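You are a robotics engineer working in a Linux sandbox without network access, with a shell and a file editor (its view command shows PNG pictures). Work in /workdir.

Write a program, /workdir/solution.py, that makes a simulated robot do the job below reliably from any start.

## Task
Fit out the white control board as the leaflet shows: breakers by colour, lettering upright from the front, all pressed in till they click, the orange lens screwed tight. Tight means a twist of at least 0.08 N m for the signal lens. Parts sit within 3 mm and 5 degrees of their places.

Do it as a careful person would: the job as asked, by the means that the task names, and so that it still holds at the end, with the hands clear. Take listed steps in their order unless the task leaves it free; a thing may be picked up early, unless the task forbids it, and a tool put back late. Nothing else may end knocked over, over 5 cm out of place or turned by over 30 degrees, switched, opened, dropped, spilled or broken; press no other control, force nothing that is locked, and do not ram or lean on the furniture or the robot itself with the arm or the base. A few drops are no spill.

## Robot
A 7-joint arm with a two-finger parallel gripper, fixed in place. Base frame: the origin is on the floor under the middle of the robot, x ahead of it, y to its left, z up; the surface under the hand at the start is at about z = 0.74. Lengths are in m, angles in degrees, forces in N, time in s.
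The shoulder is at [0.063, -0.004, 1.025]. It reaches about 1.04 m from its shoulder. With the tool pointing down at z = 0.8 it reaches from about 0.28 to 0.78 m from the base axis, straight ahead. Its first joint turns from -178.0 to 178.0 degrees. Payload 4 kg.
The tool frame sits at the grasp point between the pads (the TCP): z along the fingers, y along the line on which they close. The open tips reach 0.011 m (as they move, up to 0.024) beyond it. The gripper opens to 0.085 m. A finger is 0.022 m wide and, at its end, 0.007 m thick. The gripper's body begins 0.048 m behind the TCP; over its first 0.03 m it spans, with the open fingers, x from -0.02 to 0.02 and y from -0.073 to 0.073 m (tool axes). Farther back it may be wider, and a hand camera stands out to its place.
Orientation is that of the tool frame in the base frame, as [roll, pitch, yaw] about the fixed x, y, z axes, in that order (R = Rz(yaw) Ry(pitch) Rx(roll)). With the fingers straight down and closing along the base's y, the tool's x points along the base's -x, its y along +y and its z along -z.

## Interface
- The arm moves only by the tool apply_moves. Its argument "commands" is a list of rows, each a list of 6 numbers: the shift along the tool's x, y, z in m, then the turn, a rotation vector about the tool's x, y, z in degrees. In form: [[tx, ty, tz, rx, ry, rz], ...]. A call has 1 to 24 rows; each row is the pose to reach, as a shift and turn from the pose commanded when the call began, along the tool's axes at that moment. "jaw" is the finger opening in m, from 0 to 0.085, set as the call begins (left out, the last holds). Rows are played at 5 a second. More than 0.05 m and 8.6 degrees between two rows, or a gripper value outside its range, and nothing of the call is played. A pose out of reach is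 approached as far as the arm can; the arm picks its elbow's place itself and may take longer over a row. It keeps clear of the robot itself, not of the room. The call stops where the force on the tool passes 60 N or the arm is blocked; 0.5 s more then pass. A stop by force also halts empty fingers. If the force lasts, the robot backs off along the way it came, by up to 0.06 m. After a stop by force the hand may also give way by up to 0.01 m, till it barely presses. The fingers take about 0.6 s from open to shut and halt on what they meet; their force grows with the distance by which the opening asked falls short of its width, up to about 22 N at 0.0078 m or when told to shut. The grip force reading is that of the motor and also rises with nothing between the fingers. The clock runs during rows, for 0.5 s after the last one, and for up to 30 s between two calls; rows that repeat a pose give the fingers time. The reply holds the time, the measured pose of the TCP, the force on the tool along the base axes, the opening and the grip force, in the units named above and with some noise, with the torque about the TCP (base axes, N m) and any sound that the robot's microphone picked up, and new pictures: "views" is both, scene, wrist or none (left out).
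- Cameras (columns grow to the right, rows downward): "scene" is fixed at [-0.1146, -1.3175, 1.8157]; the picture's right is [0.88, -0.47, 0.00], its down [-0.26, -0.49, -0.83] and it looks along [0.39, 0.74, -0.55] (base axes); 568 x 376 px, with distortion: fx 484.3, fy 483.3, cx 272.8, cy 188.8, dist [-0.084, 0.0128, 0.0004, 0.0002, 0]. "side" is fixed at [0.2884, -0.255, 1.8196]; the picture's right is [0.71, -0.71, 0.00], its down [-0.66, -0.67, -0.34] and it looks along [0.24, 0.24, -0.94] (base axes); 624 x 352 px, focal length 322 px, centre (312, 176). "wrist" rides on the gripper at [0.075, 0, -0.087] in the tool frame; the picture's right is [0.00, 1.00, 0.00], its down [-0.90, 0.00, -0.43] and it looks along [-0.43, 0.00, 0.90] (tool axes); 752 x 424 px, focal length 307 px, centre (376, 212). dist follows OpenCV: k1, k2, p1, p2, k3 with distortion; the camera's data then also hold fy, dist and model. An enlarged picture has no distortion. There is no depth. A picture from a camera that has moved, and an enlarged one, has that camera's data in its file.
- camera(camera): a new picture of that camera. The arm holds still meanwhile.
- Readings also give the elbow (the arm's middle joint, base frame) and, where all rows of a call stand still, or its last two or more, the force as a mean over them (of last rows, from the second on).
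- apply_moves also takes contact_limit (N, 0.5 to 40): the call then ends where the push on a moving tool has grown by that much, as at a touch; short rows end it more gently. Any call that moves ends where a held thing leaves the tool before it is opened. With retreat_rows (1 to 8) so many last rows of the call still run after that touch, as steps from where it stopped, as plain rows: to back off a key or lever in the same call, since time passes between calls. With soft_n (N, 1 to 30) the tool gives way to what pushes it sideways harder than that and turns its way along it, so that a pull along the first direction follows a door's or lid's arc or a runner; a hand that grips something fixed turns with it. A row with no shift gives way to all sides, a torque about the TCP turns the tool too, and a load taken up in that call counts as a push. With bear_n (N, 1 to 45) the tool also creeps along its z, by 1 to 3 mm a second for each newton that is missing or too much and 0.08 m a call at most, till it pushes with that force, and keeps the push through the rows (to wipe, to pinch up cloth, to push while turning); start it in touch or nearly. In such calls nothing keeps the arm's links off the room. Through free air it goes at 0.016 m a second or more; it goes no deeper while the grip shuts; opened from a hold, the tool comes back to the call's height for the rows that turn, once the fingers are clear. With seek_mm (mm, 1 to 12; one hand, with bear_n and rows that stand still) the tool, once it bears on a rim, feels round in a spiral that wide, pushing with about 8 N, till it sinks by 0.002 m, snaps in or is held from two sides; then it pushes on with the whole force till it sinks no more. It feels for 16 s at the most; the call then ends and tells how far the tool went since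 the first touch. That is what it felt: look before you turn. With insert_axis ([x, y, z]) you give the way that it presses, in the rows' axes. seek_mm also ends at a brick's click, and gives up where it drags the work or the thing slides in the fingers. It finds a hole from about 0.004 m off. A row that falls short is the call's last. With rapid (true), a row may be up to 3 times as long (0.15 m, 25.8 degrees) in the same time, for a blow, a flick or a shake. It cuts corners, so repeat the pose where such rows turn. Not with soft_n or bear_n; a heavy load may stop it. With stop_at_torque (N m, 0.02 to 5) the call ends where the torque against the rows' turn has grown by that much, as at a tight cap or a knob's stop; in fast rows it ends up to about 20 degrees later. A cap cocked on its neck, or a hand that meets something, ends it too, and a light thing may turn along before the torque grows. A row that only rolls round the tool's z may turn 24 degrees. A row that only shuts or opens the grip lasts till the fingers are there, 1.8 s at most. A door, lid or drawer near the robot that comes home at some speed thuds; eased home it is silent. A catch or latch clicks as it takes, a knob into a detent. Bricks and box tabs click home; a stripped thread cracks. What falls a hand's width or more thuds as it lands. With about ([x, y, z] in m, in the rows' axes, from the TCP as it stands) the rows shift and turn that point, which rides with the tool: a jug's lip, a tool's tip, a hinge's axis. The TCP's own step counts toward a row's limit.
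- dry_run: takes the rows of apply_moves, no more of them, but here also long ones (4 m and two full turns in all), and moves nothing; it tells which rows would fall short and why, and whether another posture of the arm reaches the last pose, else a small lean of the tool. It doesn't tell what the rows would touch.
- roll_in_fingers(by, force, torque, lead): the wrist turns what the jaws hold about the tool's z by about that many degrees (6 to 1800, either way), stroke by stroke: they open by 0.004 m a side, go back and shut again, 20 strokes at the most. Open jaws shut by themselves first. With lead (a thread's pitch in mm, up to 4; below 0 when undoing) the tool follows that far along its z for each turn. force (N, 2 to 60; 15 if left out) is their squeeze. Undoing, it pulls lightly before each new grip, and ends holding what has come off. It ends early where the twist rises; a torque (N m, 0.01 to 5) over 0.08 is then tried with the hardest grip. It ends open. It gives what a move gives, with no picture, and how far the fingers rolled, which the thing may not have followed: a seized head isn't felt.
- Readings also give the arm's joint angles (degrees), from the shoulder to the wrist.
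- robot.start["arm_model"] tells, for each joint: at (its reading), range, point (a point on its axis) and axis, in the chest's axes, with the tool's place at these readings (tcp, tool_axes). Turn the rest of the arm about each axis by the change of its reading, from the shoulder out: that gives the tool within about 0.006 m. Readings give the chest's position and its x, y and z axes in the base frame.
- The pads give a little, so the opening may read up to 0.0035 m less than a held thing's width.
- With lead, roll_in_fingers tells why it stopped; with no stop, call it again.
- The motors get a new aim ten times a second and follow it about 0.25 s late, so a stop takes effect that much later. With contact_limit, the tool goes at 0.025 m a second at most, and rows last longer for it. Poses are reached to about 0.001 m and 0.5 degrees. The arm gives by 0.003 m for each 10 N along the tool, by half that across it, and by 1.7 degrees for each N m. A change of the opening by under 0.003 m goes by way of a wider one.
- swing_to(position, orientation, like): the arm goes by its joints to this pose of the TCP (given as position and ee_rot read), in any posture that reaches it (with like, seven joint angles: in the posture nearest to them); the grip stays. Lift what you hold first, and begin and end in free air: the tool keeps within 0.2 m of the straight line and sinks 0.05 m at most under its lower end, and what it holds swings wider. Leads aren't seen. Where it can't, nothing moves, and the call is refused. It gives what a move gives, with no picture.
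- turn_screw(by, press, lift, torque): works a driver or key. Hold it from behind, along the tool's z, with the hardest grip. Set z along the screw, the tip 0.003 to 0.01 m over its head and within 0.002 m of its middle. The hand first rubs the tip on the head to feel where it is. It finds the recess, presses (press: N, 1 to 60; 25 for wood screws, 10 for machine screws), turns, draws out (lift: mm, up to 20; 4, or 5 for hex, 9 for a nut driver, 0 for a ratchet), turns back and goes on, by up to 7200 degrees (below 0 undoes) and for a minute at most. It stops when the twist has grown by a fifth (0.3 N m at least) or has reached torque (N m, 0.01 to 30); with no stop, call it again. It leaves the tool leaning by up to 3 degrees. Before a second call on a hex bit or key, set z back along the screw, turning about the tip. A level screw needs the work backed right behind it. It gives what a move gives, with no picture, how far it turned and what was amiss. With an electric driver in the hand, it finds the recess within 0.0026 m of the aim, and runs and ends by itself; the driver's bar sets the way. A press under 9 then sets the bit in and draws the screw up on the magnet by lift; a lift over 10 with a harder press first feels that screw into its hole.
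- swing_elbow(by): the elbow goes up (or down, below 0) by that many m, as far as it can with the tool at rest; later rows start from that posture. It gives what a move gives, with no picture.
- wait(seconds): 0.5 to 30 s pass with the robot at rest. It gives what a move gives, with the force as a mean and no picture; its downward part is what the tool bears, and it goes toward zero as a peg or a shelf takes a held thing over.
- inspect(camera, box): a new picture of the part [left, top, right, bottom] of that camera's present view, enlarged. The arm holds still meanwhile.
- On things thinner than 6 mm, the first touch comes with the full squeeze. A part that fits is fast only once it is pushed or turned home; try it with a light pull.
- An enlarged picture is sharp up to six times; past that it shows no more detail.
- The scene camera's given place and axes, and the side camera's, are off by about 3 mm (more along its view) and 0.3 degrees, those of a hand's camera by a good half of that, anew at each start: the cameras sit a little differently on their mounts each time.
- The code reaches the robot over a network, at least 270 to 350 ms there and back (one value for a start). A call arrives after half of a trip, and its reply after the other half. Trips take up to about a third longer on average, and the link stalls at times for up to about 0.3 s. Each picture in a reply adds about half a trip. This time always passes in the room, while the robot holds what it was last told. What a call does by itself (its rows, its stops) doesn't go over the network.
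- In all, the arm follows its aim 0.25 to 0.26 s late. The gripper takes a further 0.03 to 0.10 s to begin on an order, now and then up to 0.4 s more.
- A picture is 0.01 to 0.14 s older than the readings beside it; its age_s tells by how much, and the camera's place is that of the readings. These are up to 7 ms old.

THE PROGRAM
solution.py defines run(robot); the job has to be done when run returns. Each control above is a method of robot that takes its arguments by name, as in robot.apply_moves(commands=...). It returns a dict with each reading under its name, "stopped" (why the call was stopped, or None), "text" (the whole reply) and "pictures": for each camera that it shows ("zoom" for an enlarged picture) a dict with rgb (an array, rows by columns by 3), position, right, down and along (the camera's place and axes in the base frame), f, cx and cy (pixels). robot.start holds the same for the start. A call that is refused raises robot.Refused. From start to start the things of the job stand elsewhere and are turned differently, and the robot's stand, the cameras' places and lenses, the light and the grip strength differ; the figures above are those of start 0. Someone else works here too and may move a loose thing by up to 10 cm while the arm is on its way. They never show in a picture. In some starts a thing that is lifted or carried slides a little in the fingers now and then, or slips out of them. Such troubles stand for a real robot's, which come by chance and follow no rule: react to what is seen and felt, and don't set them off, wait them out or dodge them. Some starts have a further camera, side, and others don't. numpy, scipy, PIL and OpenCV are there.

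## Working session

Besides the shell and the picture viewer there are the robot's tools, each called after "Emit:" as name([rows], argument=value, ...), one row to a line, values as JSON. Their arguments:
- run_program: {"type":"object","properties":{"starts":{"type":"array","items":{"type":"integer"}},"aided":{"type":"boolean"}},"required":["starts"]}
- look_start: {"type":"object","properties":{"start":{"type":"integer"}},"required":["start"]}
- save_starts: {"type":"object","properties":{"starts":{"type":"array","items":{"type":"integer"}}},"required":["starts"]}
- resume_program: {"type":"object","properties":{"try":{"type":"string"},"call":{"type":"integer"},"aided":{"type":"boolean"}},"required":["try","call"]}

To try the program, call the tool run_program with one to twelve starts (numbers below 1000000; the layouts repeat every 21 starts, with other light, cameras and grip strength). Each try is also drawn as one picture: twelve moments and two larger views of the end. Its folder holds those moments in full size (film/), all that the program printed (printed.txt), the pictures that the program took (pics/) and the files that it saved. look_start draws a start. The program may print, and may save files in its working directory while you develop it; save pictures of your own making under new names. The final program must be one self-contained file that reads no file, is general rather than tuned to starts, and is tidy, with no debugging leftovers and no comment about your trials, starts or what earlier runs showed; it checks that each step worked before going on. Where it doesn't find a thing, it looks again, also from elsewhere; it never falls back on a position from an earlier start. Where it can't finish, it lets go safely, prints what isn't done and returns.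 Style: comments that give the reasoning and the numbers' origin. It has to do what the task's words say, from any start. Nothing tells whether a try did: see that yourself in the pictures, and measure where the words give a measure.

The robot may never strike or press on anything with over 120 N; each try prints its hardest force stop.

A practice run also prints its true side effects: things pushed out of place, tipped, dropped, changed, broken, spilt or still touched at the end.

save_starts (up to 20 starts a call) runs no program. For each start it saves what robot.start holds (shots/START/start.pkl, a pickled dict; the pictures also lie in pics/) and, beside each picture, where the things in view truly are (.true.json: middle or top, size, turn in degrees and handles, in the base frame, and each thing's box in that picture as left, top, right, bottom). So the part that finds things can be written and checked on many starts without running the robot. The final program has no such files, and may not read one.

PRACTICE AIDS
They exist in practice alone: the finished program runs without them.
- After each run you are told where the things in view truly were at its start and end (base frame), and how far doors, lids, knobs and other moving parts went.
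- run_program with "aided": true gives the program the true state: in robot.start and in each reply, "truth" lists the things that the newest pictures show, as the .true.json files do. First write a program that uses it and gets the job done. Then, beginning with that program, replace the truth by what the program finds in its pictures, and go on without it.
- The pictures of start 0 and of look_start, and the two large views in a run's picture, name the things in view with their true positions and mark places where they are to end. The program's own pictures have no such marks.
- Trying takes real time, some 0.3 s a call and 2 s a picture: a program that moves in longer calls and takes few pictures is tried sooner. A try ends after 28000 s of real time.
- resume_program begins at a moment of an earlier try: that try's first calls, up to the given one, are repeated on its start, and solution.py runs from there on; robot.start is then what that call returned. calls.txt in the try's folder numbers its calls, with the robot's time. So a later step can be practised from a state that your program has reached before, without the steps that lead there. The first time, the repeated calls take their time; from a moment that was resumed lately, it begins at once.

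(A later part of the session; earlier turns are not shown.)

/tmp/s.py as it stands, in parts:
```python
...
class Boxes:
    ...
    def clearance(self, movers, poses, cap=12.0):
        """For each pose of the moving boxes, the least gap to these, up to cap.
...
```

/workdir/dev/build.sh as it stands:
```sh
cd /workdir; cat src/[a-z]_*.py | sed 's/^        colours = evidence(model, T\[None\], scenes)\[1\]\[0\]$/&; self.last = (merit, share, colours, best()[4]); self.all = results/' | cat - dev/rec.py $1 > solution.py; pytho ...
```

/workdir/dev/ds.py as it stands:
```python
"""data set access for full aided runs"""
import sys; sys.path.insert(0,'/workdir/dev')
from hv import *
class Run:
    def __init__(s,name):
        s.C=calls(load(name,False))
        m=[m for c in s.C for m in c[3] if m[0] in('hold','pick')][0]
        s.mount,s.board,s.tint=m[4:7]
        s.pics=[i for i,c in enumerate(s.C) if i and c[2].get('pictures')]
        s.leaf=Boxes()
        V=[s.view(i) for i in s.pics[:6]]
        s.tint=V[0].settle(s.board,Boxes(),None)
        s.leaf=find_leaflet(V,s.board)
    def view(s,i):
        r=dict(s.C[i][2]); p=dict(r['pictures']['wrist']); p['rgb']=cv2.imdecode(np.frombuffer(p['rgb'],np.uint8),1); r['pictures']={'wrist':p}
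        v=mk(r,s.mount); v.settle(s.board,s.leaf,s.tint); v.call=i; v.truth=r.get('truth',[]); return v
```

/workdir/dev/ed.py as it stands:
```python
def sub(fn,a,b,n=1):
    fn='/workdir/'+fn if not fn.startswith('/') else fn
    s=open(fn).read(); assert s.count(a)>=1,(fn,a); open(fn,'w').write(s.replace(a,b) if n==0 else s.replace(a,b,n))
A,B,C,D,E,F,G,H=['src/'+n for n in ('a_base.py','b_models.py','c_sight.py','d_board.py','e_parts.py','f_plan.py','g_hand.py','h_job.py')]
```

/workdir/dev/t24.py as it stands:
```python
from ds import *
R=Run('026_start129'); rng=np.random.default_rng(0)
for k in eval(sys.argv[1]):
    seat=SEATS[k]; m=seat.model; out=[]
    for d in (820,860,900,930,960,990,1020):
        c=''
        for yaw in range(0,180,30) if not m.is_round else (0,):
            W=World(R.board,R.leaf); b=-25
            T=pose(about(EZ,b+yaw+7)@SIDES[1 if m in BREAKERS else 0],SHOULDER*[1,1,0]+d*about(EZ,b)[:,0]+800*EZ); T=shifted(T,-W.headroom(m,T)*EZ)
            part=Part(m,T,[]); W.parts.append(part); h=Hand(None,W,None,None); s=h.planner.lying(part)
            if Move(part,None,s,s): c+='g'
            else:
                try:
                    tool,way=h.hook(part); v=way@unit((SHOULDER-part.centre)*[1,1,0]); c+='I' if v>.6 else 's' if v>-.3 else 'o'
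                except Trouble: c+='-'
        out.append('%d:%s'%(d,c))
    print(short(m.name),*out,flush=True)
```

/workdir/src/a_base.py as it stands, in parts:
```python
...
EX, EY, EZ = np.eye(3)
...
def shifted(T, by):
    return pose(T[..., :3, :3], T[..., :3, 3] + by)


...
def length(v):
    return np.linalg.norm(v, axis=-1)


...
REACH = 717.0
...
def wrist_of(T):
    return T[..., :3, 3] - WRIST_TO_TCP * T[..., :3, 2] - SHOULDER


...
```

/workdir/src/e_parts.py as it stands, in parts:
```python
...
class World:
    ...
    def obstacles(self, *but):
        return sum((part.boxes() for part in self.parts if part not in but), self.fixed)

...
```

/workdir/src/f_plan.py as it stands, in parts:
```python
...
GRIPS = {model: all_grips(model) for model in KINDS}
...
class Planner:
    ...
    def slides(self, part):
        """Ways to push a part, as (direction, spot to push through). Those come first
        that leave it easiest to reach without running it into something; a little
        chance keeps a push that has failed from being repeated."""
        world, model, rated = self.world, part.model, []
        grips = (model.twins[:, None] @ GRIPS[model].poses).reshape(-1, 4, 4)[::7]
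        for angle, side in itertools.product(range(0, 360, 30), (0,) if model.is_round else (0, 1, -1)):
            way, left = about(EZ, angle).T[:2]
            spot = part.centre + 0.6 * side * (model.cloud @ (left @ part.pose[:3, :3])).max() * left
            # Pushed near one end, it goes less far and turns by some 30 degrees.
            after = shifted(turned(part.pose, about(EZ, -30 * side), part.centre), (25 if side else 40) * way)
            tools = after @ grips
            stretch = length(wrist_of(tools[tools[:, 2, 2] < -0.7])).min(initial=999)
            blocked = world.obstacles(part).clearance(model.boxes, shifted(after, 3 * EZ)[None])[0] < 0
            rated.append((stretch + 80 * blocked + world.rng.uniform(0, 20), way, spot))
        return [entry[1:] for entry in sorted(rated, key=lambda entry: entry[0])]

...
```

```bash
cd /workdir/dev; python3 - <<'EOF'
from ed import *
sub(F,'''        grips = (model.twins[:, None] @ GRIPS[model].poses).reshape(-1, 4, 4)[::7]
        for angle''','''        grips = (model.twins[:, None] @ GRIPS[model].poses).reshape(-1, 4, 4)[::7]

        def stretch(T):
            tools = T @ grips
            return length(wrist_of(tools[tools[:, 2, 2] < -0.7])).min(initial=np.inf)

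        most = max(stretch(part.pose), REACH)
        for angle''')
sub(F,'''            tools = after @ grips
            stretch = length(wrist_of(tools[tools[:, 2, 2] < -0.7])).min(initial=999)
            blocked = world.obstacles(part).clearance(model.boxes, shifted(after, 3 * EZ)[None])[0] < 0
            rated.append((stretch + 80 * blocked + world.rng.uniform(0, 20), way, spot))
''','''            if stretch(after) < most:
                blocked = world.obstacles(part).clearance(model.boxes, shifted(after, 3 * EZ)[None])[0] < 0
                rated.append((stretch(after) + 80 * blocked + world.rng.uniform(0, 20), way, spot))
''')
EOF
(OMP_NUM_THREADS=1 python3 t24.py '[0,1,2]' & OMP_NUM_THREADS=1 python3 t24.py '[3,4,8]'; wait); cp -r ../src src_v18; bash build.sh dev/x_tumble.py
```

```text
len 820:g 860:g 900:g 930:g 960:g 990:- 1020:-
com 820:gggIgg 860:ggIIgg 900:ggssIg 930:ggssIg 960:gssssg 990:goo-oo 1020:------
con 820:gggggg 860:gggggg 900:gggggg 930:ggggsg 960:gosgsg 990:g-s--- 1020:------
reg 820:gggggg 860:gggggg 900:gggggg 930:gggggg 960:gsggsg 990:gss-ss 1020:------
O 820:gggggg 860:gggggg 900:gIgggg 930:gsggss 960:-oogoo 990:-s--ss 1020:------
rad 820:gggggg 860:gggggg 900:gggggg 930:gggggg 960:gosgog 990:g-s--- 1020:------
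2492 solution.py
```

Emit:
run_program(starts=[106,107,109,110,111,112], aided=true)

```text
start 106: the program crashed; ended at 112 s after 32 calls; force stops 0; side effects: cb computer is still touched; picture: runs/027_start106/film.png
truly, at the start (base frame, m): orange breaker middle [0.622, 0.159, 0.756], turned 138.0 degrees; green breaker middle [0.612, -0.315, 0.77], turned -90.0 degrees; yellow breaker middle [0.612, 0.315, 0.77], turned -90.0 degrees; orange breaker middle [0.612, -0.355, 0.77], turned -90.0 degrees; orange breaker middle [0.612, 0.275, 0.77], turned -90.0 degrees; yellow breaker middle [0.612, -0.395, 0.77], turned -90.0 degrees; green breaker middle [0.614, 0.215, 0.768], turned -78.0 degrees; orange breaker middle [0.612, -0.275, 0.77], turned -90.0 degrees; speed controller middle [0.9, 0.265, 0.752], turned -94.0 degrees; speed controller middle [0.605, 0.387, 0.759], turned -41.0 degrees; speed controller middle [0.525, -0.333, 0.752], turned 89.0 degrees; speed controller middle [0.552, -0.187, 0.759], turned -106.0 degrees; robot computer middle [0.723, 0.232, 0.763], turned 104.0 degrees; voltage regulator middle [0.553, -0.409, 0.756], turned 86.0 degrees; robot radio middle [0.685, -0.453, 0.759], turned -131.0 degrees; signal lens middle [0.766, -0.402, 0.77], turned 86.0 degrees
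truly, at the end (base frame, m): orange breaker middle [0.622, 0.159, 0.756], turned 93.0 degrees; green breaker middle [0.612, -0.315, 0.77], turned -90.0 degrees; yellow breaker middle [0.612, 0.315, 0.77], turned -90.0 degrees; orange breaker middle [0.612, -0.355, 0.77], turned -90.0 degrees; orange breaker middle [0.612, 0.275, 0.77], turned -90.0 degrees; yellow breaker middle [0.612, -0.395, 0.77], turned -90.0 degrees; green breaker middle [0.614, 0.215, 0.768], turned -78.0 degrees; orange breaker middle [0.612, -0.275, 0.77], turned -90.0 degrees; speed controller middle [0.9, 0.265, 0.752], turned -94.0 degrees; speed controller middle [0.605, 0.387, 0.759], turned -41.0 degrees; speed controller middle [0.525, -0.333, 0.752], turned 89.0 degrees; speed controller middle [0.552, -0.187, 0.759], turned -106.0 degrees; robot computer middle [0.805, 0.082, 0.775], turned -90.0 degrees; voltage regulator middle [0.553, -0.409, 0.756], turned 86.0 degrees; robot radio middle [0.685, -0.453, 0.759], turned -131.0 degrees; signal lens middle [0.766, -0.402, 0.77], turned 86.0 degrees
calls 33 sim 112 real 189 cpu 35
Traceback (most recent call last):
  File "solution.py", line 2449, in run
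    try: _run(r)
         ~~~~^^^
  File "solution.py", line 2359, in run
    job.work()
    ~~~~~~~~^^
  File "solution.py", line 2466, in _work
    for seat in SEATS: j.fill(seat)
                       ~~~~~~^^^^^^
  File "solution.py", line 2462, in _fill2
    if SEATS.index(seat) in _WANT: _fill(j, seat); _print('  the seat', SEATS.index(seat), 'OK' if j.is_filled(seat) else 'FAILED') if not j.is_filled(seat) else None
                                   ~~~~~^^^^^^^^^
  File "solution.py", line 2324, in fill
    self.carry(self.approach(seat))
    ~~~~~~~~~~^^^^^^^^^^^^^^^^^^^^^
  File "solution.py", line 2263, in carry
    clicked = hand.set_down(seat) if seat.kind == 'bench' else hand.insert(seat)
                                                               ~~~~~~~~~~~^^^^^^
  File "solution.py", line 1954, in insert
    self.lower(seat, self.bring(seat, doubt), 4 if seat.kind == 'holder' else 8)
    ~~~~~~~~~~^^^^^^^^^^^^^^^^^^^^^^^^^^^^^^^^^^^^^^^^^^^^^^^^^^^^^^^^^^^^^^^^^^
  File "solution.py", line 2399, in g
    r = f(self, *a, **k); after(self, r, *a, **k); return r
  File "solution.py", line 1936, in lower
    self.bear_down(limit)
    ~~~~~~~~~~~~~~^^^^^^^
  File "solution.py", line 2399, in g
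    r = f(self, *a, **k); after(self, r, *a, **k); return r
                          ~~~~~^^^^^^^^^^^^^^^^^^
  File "solution.py", line 2429, in _low
    S = h.world.board @ seat.pose if isinstance(seat, Seat) else h._S
                                                                 ^^^^
AttributeError: 'Hand' object has no attribute '_S'

start 107: the program ran to its end; ended at 888 s after 331 calls; force stops 0; side effects: none; picture: runs/027_start107/film.png
truly, at the start (base frame, m): orange breaker middle [0.512, 0.195, 0.77], turned -90.0 degrees; green breaker middle [0.512, -0.315, 0.77], turned -90.0 degrees; yellow breaker middle [0.512, 0.315, 0.77], turned -90.0 degrees; orange breaker middle [0.512, -0.355, 0.77], turned -90.0 degrees; orange breaker middle [0.512, 0.275, 0.77], turned -90.0 degrees; yellow breaker middle [0.512, -0.395, 0.77], turned -90.0 degrees; green breaker middle [0.512, 0.235, 0.77], turned -90.0 degrees; orange breaker middle [0.512, -0.275, 0.77], turned -90.0 degrees; speed controller middle [0.468, 0.375, 0.758], turned 36.0 degrees; speed controller middle [0.426, 0.047, 0.752], turned -92.0 degrees; speed controller middle [0.422, -0.211, 0.752], turned 46.0 degrees; speed controller middle [0.457, -0.364, 0.758], turned -90.0 degrees; robot computer middle [0.589, 0.221, 0.763], turned 100.0 degrees; voltage regulator middle [0.785, -0.314, 0.757], turned -64.0 degrees; robot radio middle [0.535, -0.465, 0.75], turned 4.0 degrees; signal lens middle [0.64, -0.395, 0.77], turned -90.0 degrees
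truly, at the end (base frame, m): orange breaker middle [0.512, 0.195, 0.77], turned -90.0 degrees; green breaker middle [0.512, -0.315, 0.77], turned -90.0 degrees; yellow breaker middle [0.512, 0.315, 0.77], turned -90.0 degrees; orange breaker middle [0.512, -0.355, 0.77], turned -90.0 degrees; orange breaker middle [0.512, 0.276, 0.771], turned -90.0 degrees; yellow breaker middle [0.512, -0.395, 0.77], turned -90.0 degrees; green breaker middle [0.512, 0.235, 0.77], turned -90.0 degrees; orange breaker middle [0.512, -0.275, 0.77], turned -90.0 degrees; speed controller middle [0.513, 0.233, 0.799], turned 63.0 degrees; speed controller middle [0.612, 0.082, 0.772], turned -90.0 degrees; speed controller middle [0.546, -0.162, 0.772], turned -90.0 degrees; speed controller middle [0.546, 0.082, 0.772], turned -90.0 degrees; robot computer middle [0.706, 0.082, 0.772], turned -90.0 degrees; voltage regulator middle [0.706, -0.008, 0.77], turned -90.0 degrees; robot radio middle [0.706, -0.092, 0.77], turned -90.0 degrees; signal lens middle [0.706, -0.183, 0.79], turned 115.0 degrees
  trouble: the fingers met something 10 mm short of the grip
  trouble: the signal lens is not where it was
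  trouble: the speed controller is not where it was
Not done: speed controller for the frame at (32, -122)
calls 332 sim 888 real 1159 cpu 121

start 109: the program ran to its end; ended at 713 s after 291 calls; force stops 0; side effects: none; picture: runs/027_start109/film.png
truly, at the start (base frame, m): orange breaker middle [0.492, 0.12, 0.756], turned -123.0 degrees; green breaker middle [0.512, -0.365, 0.77], turned -90.0 degrees; yellow breaker middle [0.512, 0.265, 0.77], turned -90.0 degrees; orange breaker middle [0.512, -0.405, 0.77], turned -90.0 degrees; orange breaker middle [0.512, 0.225, 0.77], turned -90.0 degrees; yellow breaker middle [0.512, -0.445, 0.77], turned -90.0 degrees; green breaker middle [0.512, 0.185, 0.77], turned -90.0 degrees; orange breaker middle [0.512, -0.325, 0.77], turned -90.0 degrees; speed controller middle [0.617, 0.203, 0.763], turned -15.0 degrees; speed controller middle [0.752, 0.207, 0.763], turned 130.0 degrees; speed controller middle [0.418, -0.053, 0.752], turned 67.0 degrees; speed controller middle [0.428, -0.433, 0.752], turned 88.0 degrees; robot computer middle [0.633, 0.296, 0.763], turned 47.0 degrees; voltage regulator middle [0.806, -0.342, 0.75], turned 175.0 degrees; robot radio middle [0.537, -0.533, 0.75], turned -124.0 degrees; signal lens middle [0.64, -0.445, 0.77], turned -90.0 degrees
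truly, at the end (base frame, m): orange breaker middle [0.492, 0.12, 0.756], turned -124.0 degrees; green breaker middle [0.512, -0.365, 0.77], turned -90.0 degrees; yellow breaker middle [0.512, 0.265, 0.77], turned -90.0 degrees; orange breaker middle [0.512, -0.405, 0.77], turned -90.0 degrees; orange breaker middle [0.512, 0.225, 0.77], turned -90.0 degrees; yellow breaker middle [0.512, -0.445, 0.77], turned -90.0 degrees; green breaker middle [0.512, 0.185, 0.77], turned -90.0 degrees; orange breaker middle [0.512, -0.325, 0.77], turned -90.0 degrees; speed controller middle [0.612, 0.032, 0.772], turned -90.0 degrees; speed controller middle [0.546, 0.032, 0.772], turned 90.0 degrees; speed controller middle [0.546, -0.212, 0.772], turned 90.0 degrees; speed controller middle [0.612, -0.212, 0.772], turned 90.0 degrees; robot computer middle [0.706, 0.032, 0.772], turned -90.0 degrees; voltage regulator middle [0.706, -0.058, 0.77], turned -90.0 degrees; robot radio middle [0.706, -0.142, 0.77], turned -90.0 degrees; signal lens middle [0.706, -0.233, 0.79], turned 123.0 degrees
  trouble: the fingers shut to 20 mm, not 32
All 16 parts are in.
calls 292 sim 713 real 855 cpu 51

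start 110: the program ran to its end; ended at 595 s after 254 calls; force stops 0; side effects: none; picture: runs/027_start110/film.png
truly, at the start (base frame, m): orange breaker middle [0.526, 0.116, 0.756], turned -104.0 degrees; green breaker middle [0.512, -0.365, 0.77], turned -90.0 degrees; yellow breaker middle [0.512, 0.265, 0.77], turned -90.0 degrees; orange breaker middle [0.512, -0.405, 0.77], turned -90.0 degrees; orange breaker middle [0.512, 0.225, 0.77], turned -90.0 degrees; yellow breaker middle [0.55, -0.445, 0.756], turned -180.0 degrees; green breaker middle [0.512, 0.185, 0.77], turned -90.0 degrees; orange breaker middle [0.512, -0.325, 0.77], turned -90.0 degrees; speed controller middle [0.709, 0.172, 0.763], turned -104.0 degrees; speed controller middle [0.608, 0.195, 0.763], turned 146.0 degrees; speed controller middle [0.425, -0.319, 0.752], turned 175.0 degrees; speed controller middle [0.617, -0.324, 0.763], turned 150.0 degrees; robot computer middle [0.696, 0.296, 0.763], turned 131.0 degrees; voltage regulator middle [0.422, -0.433, 0.75], turned 51.0 degrees; robot radio middle [0.43, -0.238, 0.756], turned -39.0 degrees; signal lens middle [0.636, -0.454, 0.77], turned 36.0 degrees
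truly, at the end (base frame, m): orange breaker middle [0.526, 0.116, 0.756], turned -104.0 degrees; green breaker middle [0.512, -0.365, 0.77], turned -90.0 degrees; yellow breaker middle [0.512, 0.265, 0.77], turned -90.0 degrees; orange breaker middle [0.512, -0.405, 0.77], turned -90.0 degrees; orange breaker middle [0.512, 0.225, 0.77], turned -90.0 degrees; yellow breaker middle [0.55, -0.445, 0.756], turned -179.0 degrees; green breaker middle [0.512, 0.185, 0.77], turned -90.0 degrees; orange breaker middle [0.512, -0.325, 0.77], turned -90.0 degrees; speed controller middle [0.546, 0.032, 0.772], turned -90.0 degrees; speed controller middle [0.612, 0.032, 0.772], turned 90.0 degrees; speed controller middle [0.546, -0.212, 0.772], turned 90.0 degrees; speed controller middle [0.612, -0.212, 0.772], turned 90.0 degrees; robot computer middle [0.706, 0.032, 0.772], turned -90.0 degrees; voltage regulator middle [0.706, -0.058, 0.77], turned -90.0 degrees; robot radio middle [0.706, -0.142, 0.77], turned -90.0 degrees; signal lens middle [0.706, -0.233, 0.79], turned -156.0 degrees
All 16 parts are in.
calls 255 sim 595 real 800 cpu 53

start 111: the program ran to its end; ended at 625 s after 269 calls; force stops 0; side effects: none; picture: runs/027_start111/film.png
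truly, at the start (base frame, m): orange breaker middle [0.528, 0.123, 0.756], turned -177.0 degrees; green breaker middle [0.512, -0.365, 0.77], turned -90.0 degrees; yellow breaker middle [0.512, 0.265, 0.77], turned -90.0 degrees; orange breaker middle [0.512, -0.405, 0.77], turned -90.0 degrees; orange breaker middle [0.512, 0.228, 0.771], turned -90.0 degrees; yellow breaker middle [0.523, -0.463, 0.768], turned 88.0 degrees; green breaker middle [0.521, 0.206, 0.763], turned -90.0 degrees; orange breaker middle [0.512, -0.325, 0.77], turned -90.0 degrees; speed controller middle [0.434, 0.2, 0.758], turned -143.0 degrees; speed controller middle [0.596, 0.339, 0.752], turned 160.0 degrees; speed controller middle [0.815, -0.446, 0.752], turned 8.0 degrees; speed controller middle [0.432, -0.336, 0.752], turned -104.0 degrees; robot computer middle [0.703, 0.278, 0.763], turned -171.0 degrees; voltage regulator middle [0.795, -0.345, 0.755], turned -114.0 degrees; robot radio middle [0.684, -0.527, 0.756], turned 114.0 degrees; signal lens middle [0.64, -0.445, 0.77], turned -90.0 degrees
truly, at the end (base frame, m): orange breaker middle [0.528, 0.123, 0.756], turned -177.0 degrees; green breaker middle [0.512, -0.365, 0.77], turned -90.0 degrees; yellow breaker middle [0.512, 0.265, 0.77], turned -90.0 degrees; orange breaker middle [0.512, -0.405, 0.77], turned -90.0 degrees; orange breaker middle [0.512, 0.228, 0.771], turned -90.0 degrees; yellow breaker middle [0.523, -0.463, 0.768], turned 88.0 degrees; green breaker middle [0.521, 0.206, 0.763], turned -90.0 degrees; orange breaker middle [0.512, -0.325, 0.77], turned -90.0 degrees; speed controller middle [0.546, 0.032, 0.772], turned -90.0 degrees; speed controller middle [0.612, 0.032, 0.772], turned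 90.0 degrees; speed controller middle [0.546, -0.212, 0.772], turned 90.0 degrees; speed controller middle [0.612, -0.212, 0.772], turned -90.0 degrees; robot computer middle [0.706, 0.032, 0.772], turned -90.0 degrees; voltage regulator middle [0.706, -0.058, 0.77], turned -90.0 degrees; robot radio middle [0.706, -0.142, 0.77], turned -90.0 degrees; signal lens middle [0.706, -0.233, 0.79], turned 59.0 degrees
  trouble: the fingers shut to 23 mm, not 34
All 16 parts are in.
calls 270 sim 625 real 852 cpu 50

start 112: the program ran to its end; ended at 966 s after 384 calls; force stops 0; side effects: none; picture: runs/027_start112/film.png
truly, at the start (base frame, m): orange breaker middle [0.512, 0.145, 0.77], turned -90.0 degrees; green breaker middle [0.512, -0.364, 0.771], turned -88.0 degrees; yellow breaker middle [0.512, 0.265, 0.77], turned -90.0 degrees; orange breaker middle [0.525, -0.385, 0.764], turned -88.0 degrees; orange breaker middle [0.512, 0.225, 0.77], turned -90.0 degrees; yellow breaker middle [0.512, -0.445, 0.77], turned -90.0 degrees; green breaker middle [0.512, 0.185, 0.77], turned -90.0 degrees; orange breaker middle [0.519, -0.294, 0.756], turned 93.0 degrees; speed controller middle [0.436, 0.311, 0.752], turned -140.0 degrees; speed controller middle [0.444, 0.161, 0.752], turned 91.0 degrees; speed controller middle [0.463, -0.505, 0.758], turned 152.0 degrees; speed controller middle [0.772, -0.52, 0.752], turned 165.0 degrees; robot computer middle [0.52, 0.328, 0.76], turned 90.0 degrees; voltage regulator middle [0.632, -0.508, 0.757], turned 79.0 degrees; robot radio middle [0.796, -0.386, 0.757], turned 117.0 degrees; signal lens middle [0.64, -0.445, 0.77], turned -90.0 degrees
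truly, at the end (base frame, m): orange breaker middle [0.512, 0.145, 0.77], turned -90.0 degrees; green breaker middle [0.512, -0.321, 0.772], turned -90.0 degrees; yellow breaker middle [0.512, 0.265, 0.77], turned -90.0 degrees; orange breaker middle [0.51, -0.382, 0.765], turned -90.0 degrees; orange breaker middle [0.512, 0.225, 0.77], turned -90.0 degrees; yellow breaker middle [0.367, -0.292, 0.755], turned -60.0 degrees; green breaker middle [0.512, 0.185, 0.77], turned -90.0 degrees; orange breaker middle [0.519, -0.294, 0.756], turned 95.0 degrees; speed controller middle [0.546, 0.032, 0.772], turned -90.0 degrees; speed controller middle [0.612, 0.032, 0.772], turned 90.0 degrees; speed controller middle [0.612, -0.212, 0.772], turned 90.0 degrees; speed controller middle [0.546, -0.212, 0.772], turned 90.0 degrees; robot computer middle [0.706, 0.032, 0.772], turned -90.0 degrees; voltage regulator middle [0.706, -0.058, 0.77], turned -90.0 degrees; robot radio middle [0.706, -0.142, 0.77], turned -90.0 degrees; signal lens middle [0.706, -0.233, 0.79], turned -55.0 degrees
  trouble: the signal lens is not where it was
  trouble: the signal lens is not where it was
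All 16 parts are in.
calls 385 sim 966 real 1179 cpu 93
```

```bash
cd /workdir; sed -i 's/else h._S$/else getattr(h, "_S", np.eye(4))/' dev/rec.py; grep -v "  at \[\|picked\|hold doubt\|wound" runs/027_start107/dev.txt | awk '/DEV drop speed/{n++} n>=2' | cut -c1-150 | head -24
```

```text
[219 566]   trouble: DEV drop speed controller at [  -0. -132.   90.]
[223 576]     found speed controller [  12.  -137.3   16.7] tilt 1 2
[224 580]     refit speed controller True [ 0.1 -0.  -0.4 -0.6  0.2 -0.1] 3 [2.92, 0.92, 0.81, -0.15] at [  12.1 -137.3   16.3] tilt 0
[224 580] speed controller for the frame at (32, -122)
[236 600]   it was felt in speed controller ['snap']
[240 610]     refit speed controller True [-0.  -0.1  0.1  0.1 -0.1 -0.1] 3 [2.61, 0.92, 0.87, 0.0] at [-111.2  414.7   -2.5] tilt 27
[240 610] speed controller for the frame at (-34, 122)
[249 626]   trouble: DEV drop speed controller at [-69. 269. 122.]
[252 631]     refit orange breaker True [ 0.  -1.1 -0.  -0.   0.  -0.3] 1 [2.89, 0.75, 1.0, 0.45] at [-68.  234.5  15. ] tilt 0
[252 631]       agree orange breaker 1.08 
[252 631]       agree orange breaker 1.01 
[252 631]     refit orange breaker True [ 0.2  0.7  0.3 -2.5  1.1  0.8] 1 [1.8, 0.59, 0.67, 0.0] at [-67.7 316.   15.5] tilt 3
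[252 631]       agree green breaker -0.63 
[252 631]     refit green breaker False [0. 0. 0. 0. 0. 0.] 2 [0.31, 0.16, 0.19, 0.34] at [-68.  275.2  15.1] tilt 0
[253 637]       agree orange breaker 0.38 
[253 637]       agree orange breaker 0.38 
[253 637]     refit orange breaker False [0. 0. 0. 0. 0. 0.] 1 [0.79, 0.31, 0.24, 0.45] at [-68.  234.5  15. ] tilt 0
[253 637]     refit orange breaker True [ 0.  -0.2 -0.4 -2.2 -0.7 -0.6] 2 [2.62, 0.93, 1.0, 0.0] at [-67.7 315.8  15.1] tilt 5
[257 666]     found speed controller [-73.  269.4  28.8] tilt 23 2
[262 685]       agree speed controller 0.64 
[262 685]     refit speed controller True [ 12.1  14.6 -20.9  35.5  36.6 169.6] 1 [1.18, 0.41, 0.88, -0.8] at [-61.  284.    7.9] tilt 11
[263 689]       agree orange breaker -0.80 
[263 689]     refit orange breaker False [0. 0. 0. 0. 0. 0.] 1 [0.98, 0.22, 0.65, 0.25] at [-68.  234.5  15. ] tilt 0
[263 689]       agree speed controller -1.01 
```

```bash
cd /workdir && ls && ls src dev && wc -l src/*.py && ls runs | tail -20
```

```text
dev
dev.txt
m.png
m1.png
pics
runs
shots
solution.py
src
start0
tab.py
dev:
aim.py
b1.py
b1.sh
b1r.py
b2.py
b3.py
b3.sh
b4.py
b4.sh
ba.py
base.py
both.sh
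build.sh
c1.py
c2.py
c3.py
c4.py
c5.py
chk.py
col.py
ds.py
e1.py
e2.py
e3.py
e4.py
e5.py
ed.py
f1.py
g1.py
h1.py
h2.py
h3.py
h3r.py
h4.py
h5.py
h6.py
he0.npy
hv.py
hz.py
j1.py
l1.py
l2.py
lay.py
lf.py
lg.py
mont.py
p1.py
p2.py
p3.py
pv.py
r1.py
r2.py
rec.py
src_v14
src_v15
src_v16
src_v17
src_v18
sv.py
sv.sh
t1.py
t10.py
t11.py
t12.py
t13.py
t14.py
t15.py
t16.py
t17.py
t18.py
t19.py
t2.py
t20.py
t21.py
t22.py
t23.py
t24.py
t3.py
t4.py
t5.py
t6.py
t7.py
t8.py
t9.py
tb.sh
tr.sh
tri.py
x_drop.py
x_first.py
x_resume.py
x_slide.py
x_tumble.py
x_tumble2.py
z.py

src:
a_base.py
b_models.py
c_sight.py
d_board.py
e_parts.py
f_plan.py
g_hand.py
h_job.py
   283 src/a_base.py
   308 src/b_models.py
   234 src/c_sight.py
    75 src/d_board.py
   374 src/e_parts.py
   401 src/f_plan.py
   441 src/g_hand.py
   252 src/h_job.py
  2368 total
025_start97
025_start99
026_start101
026_start102
026_start103
026_start104
026_start105
026_start118
026_start120
026_start121
026_start129
026_start95
026_start96
026_start98
027_start106
027_start107
027_start109
027_start110
027_start111
027_start112
```

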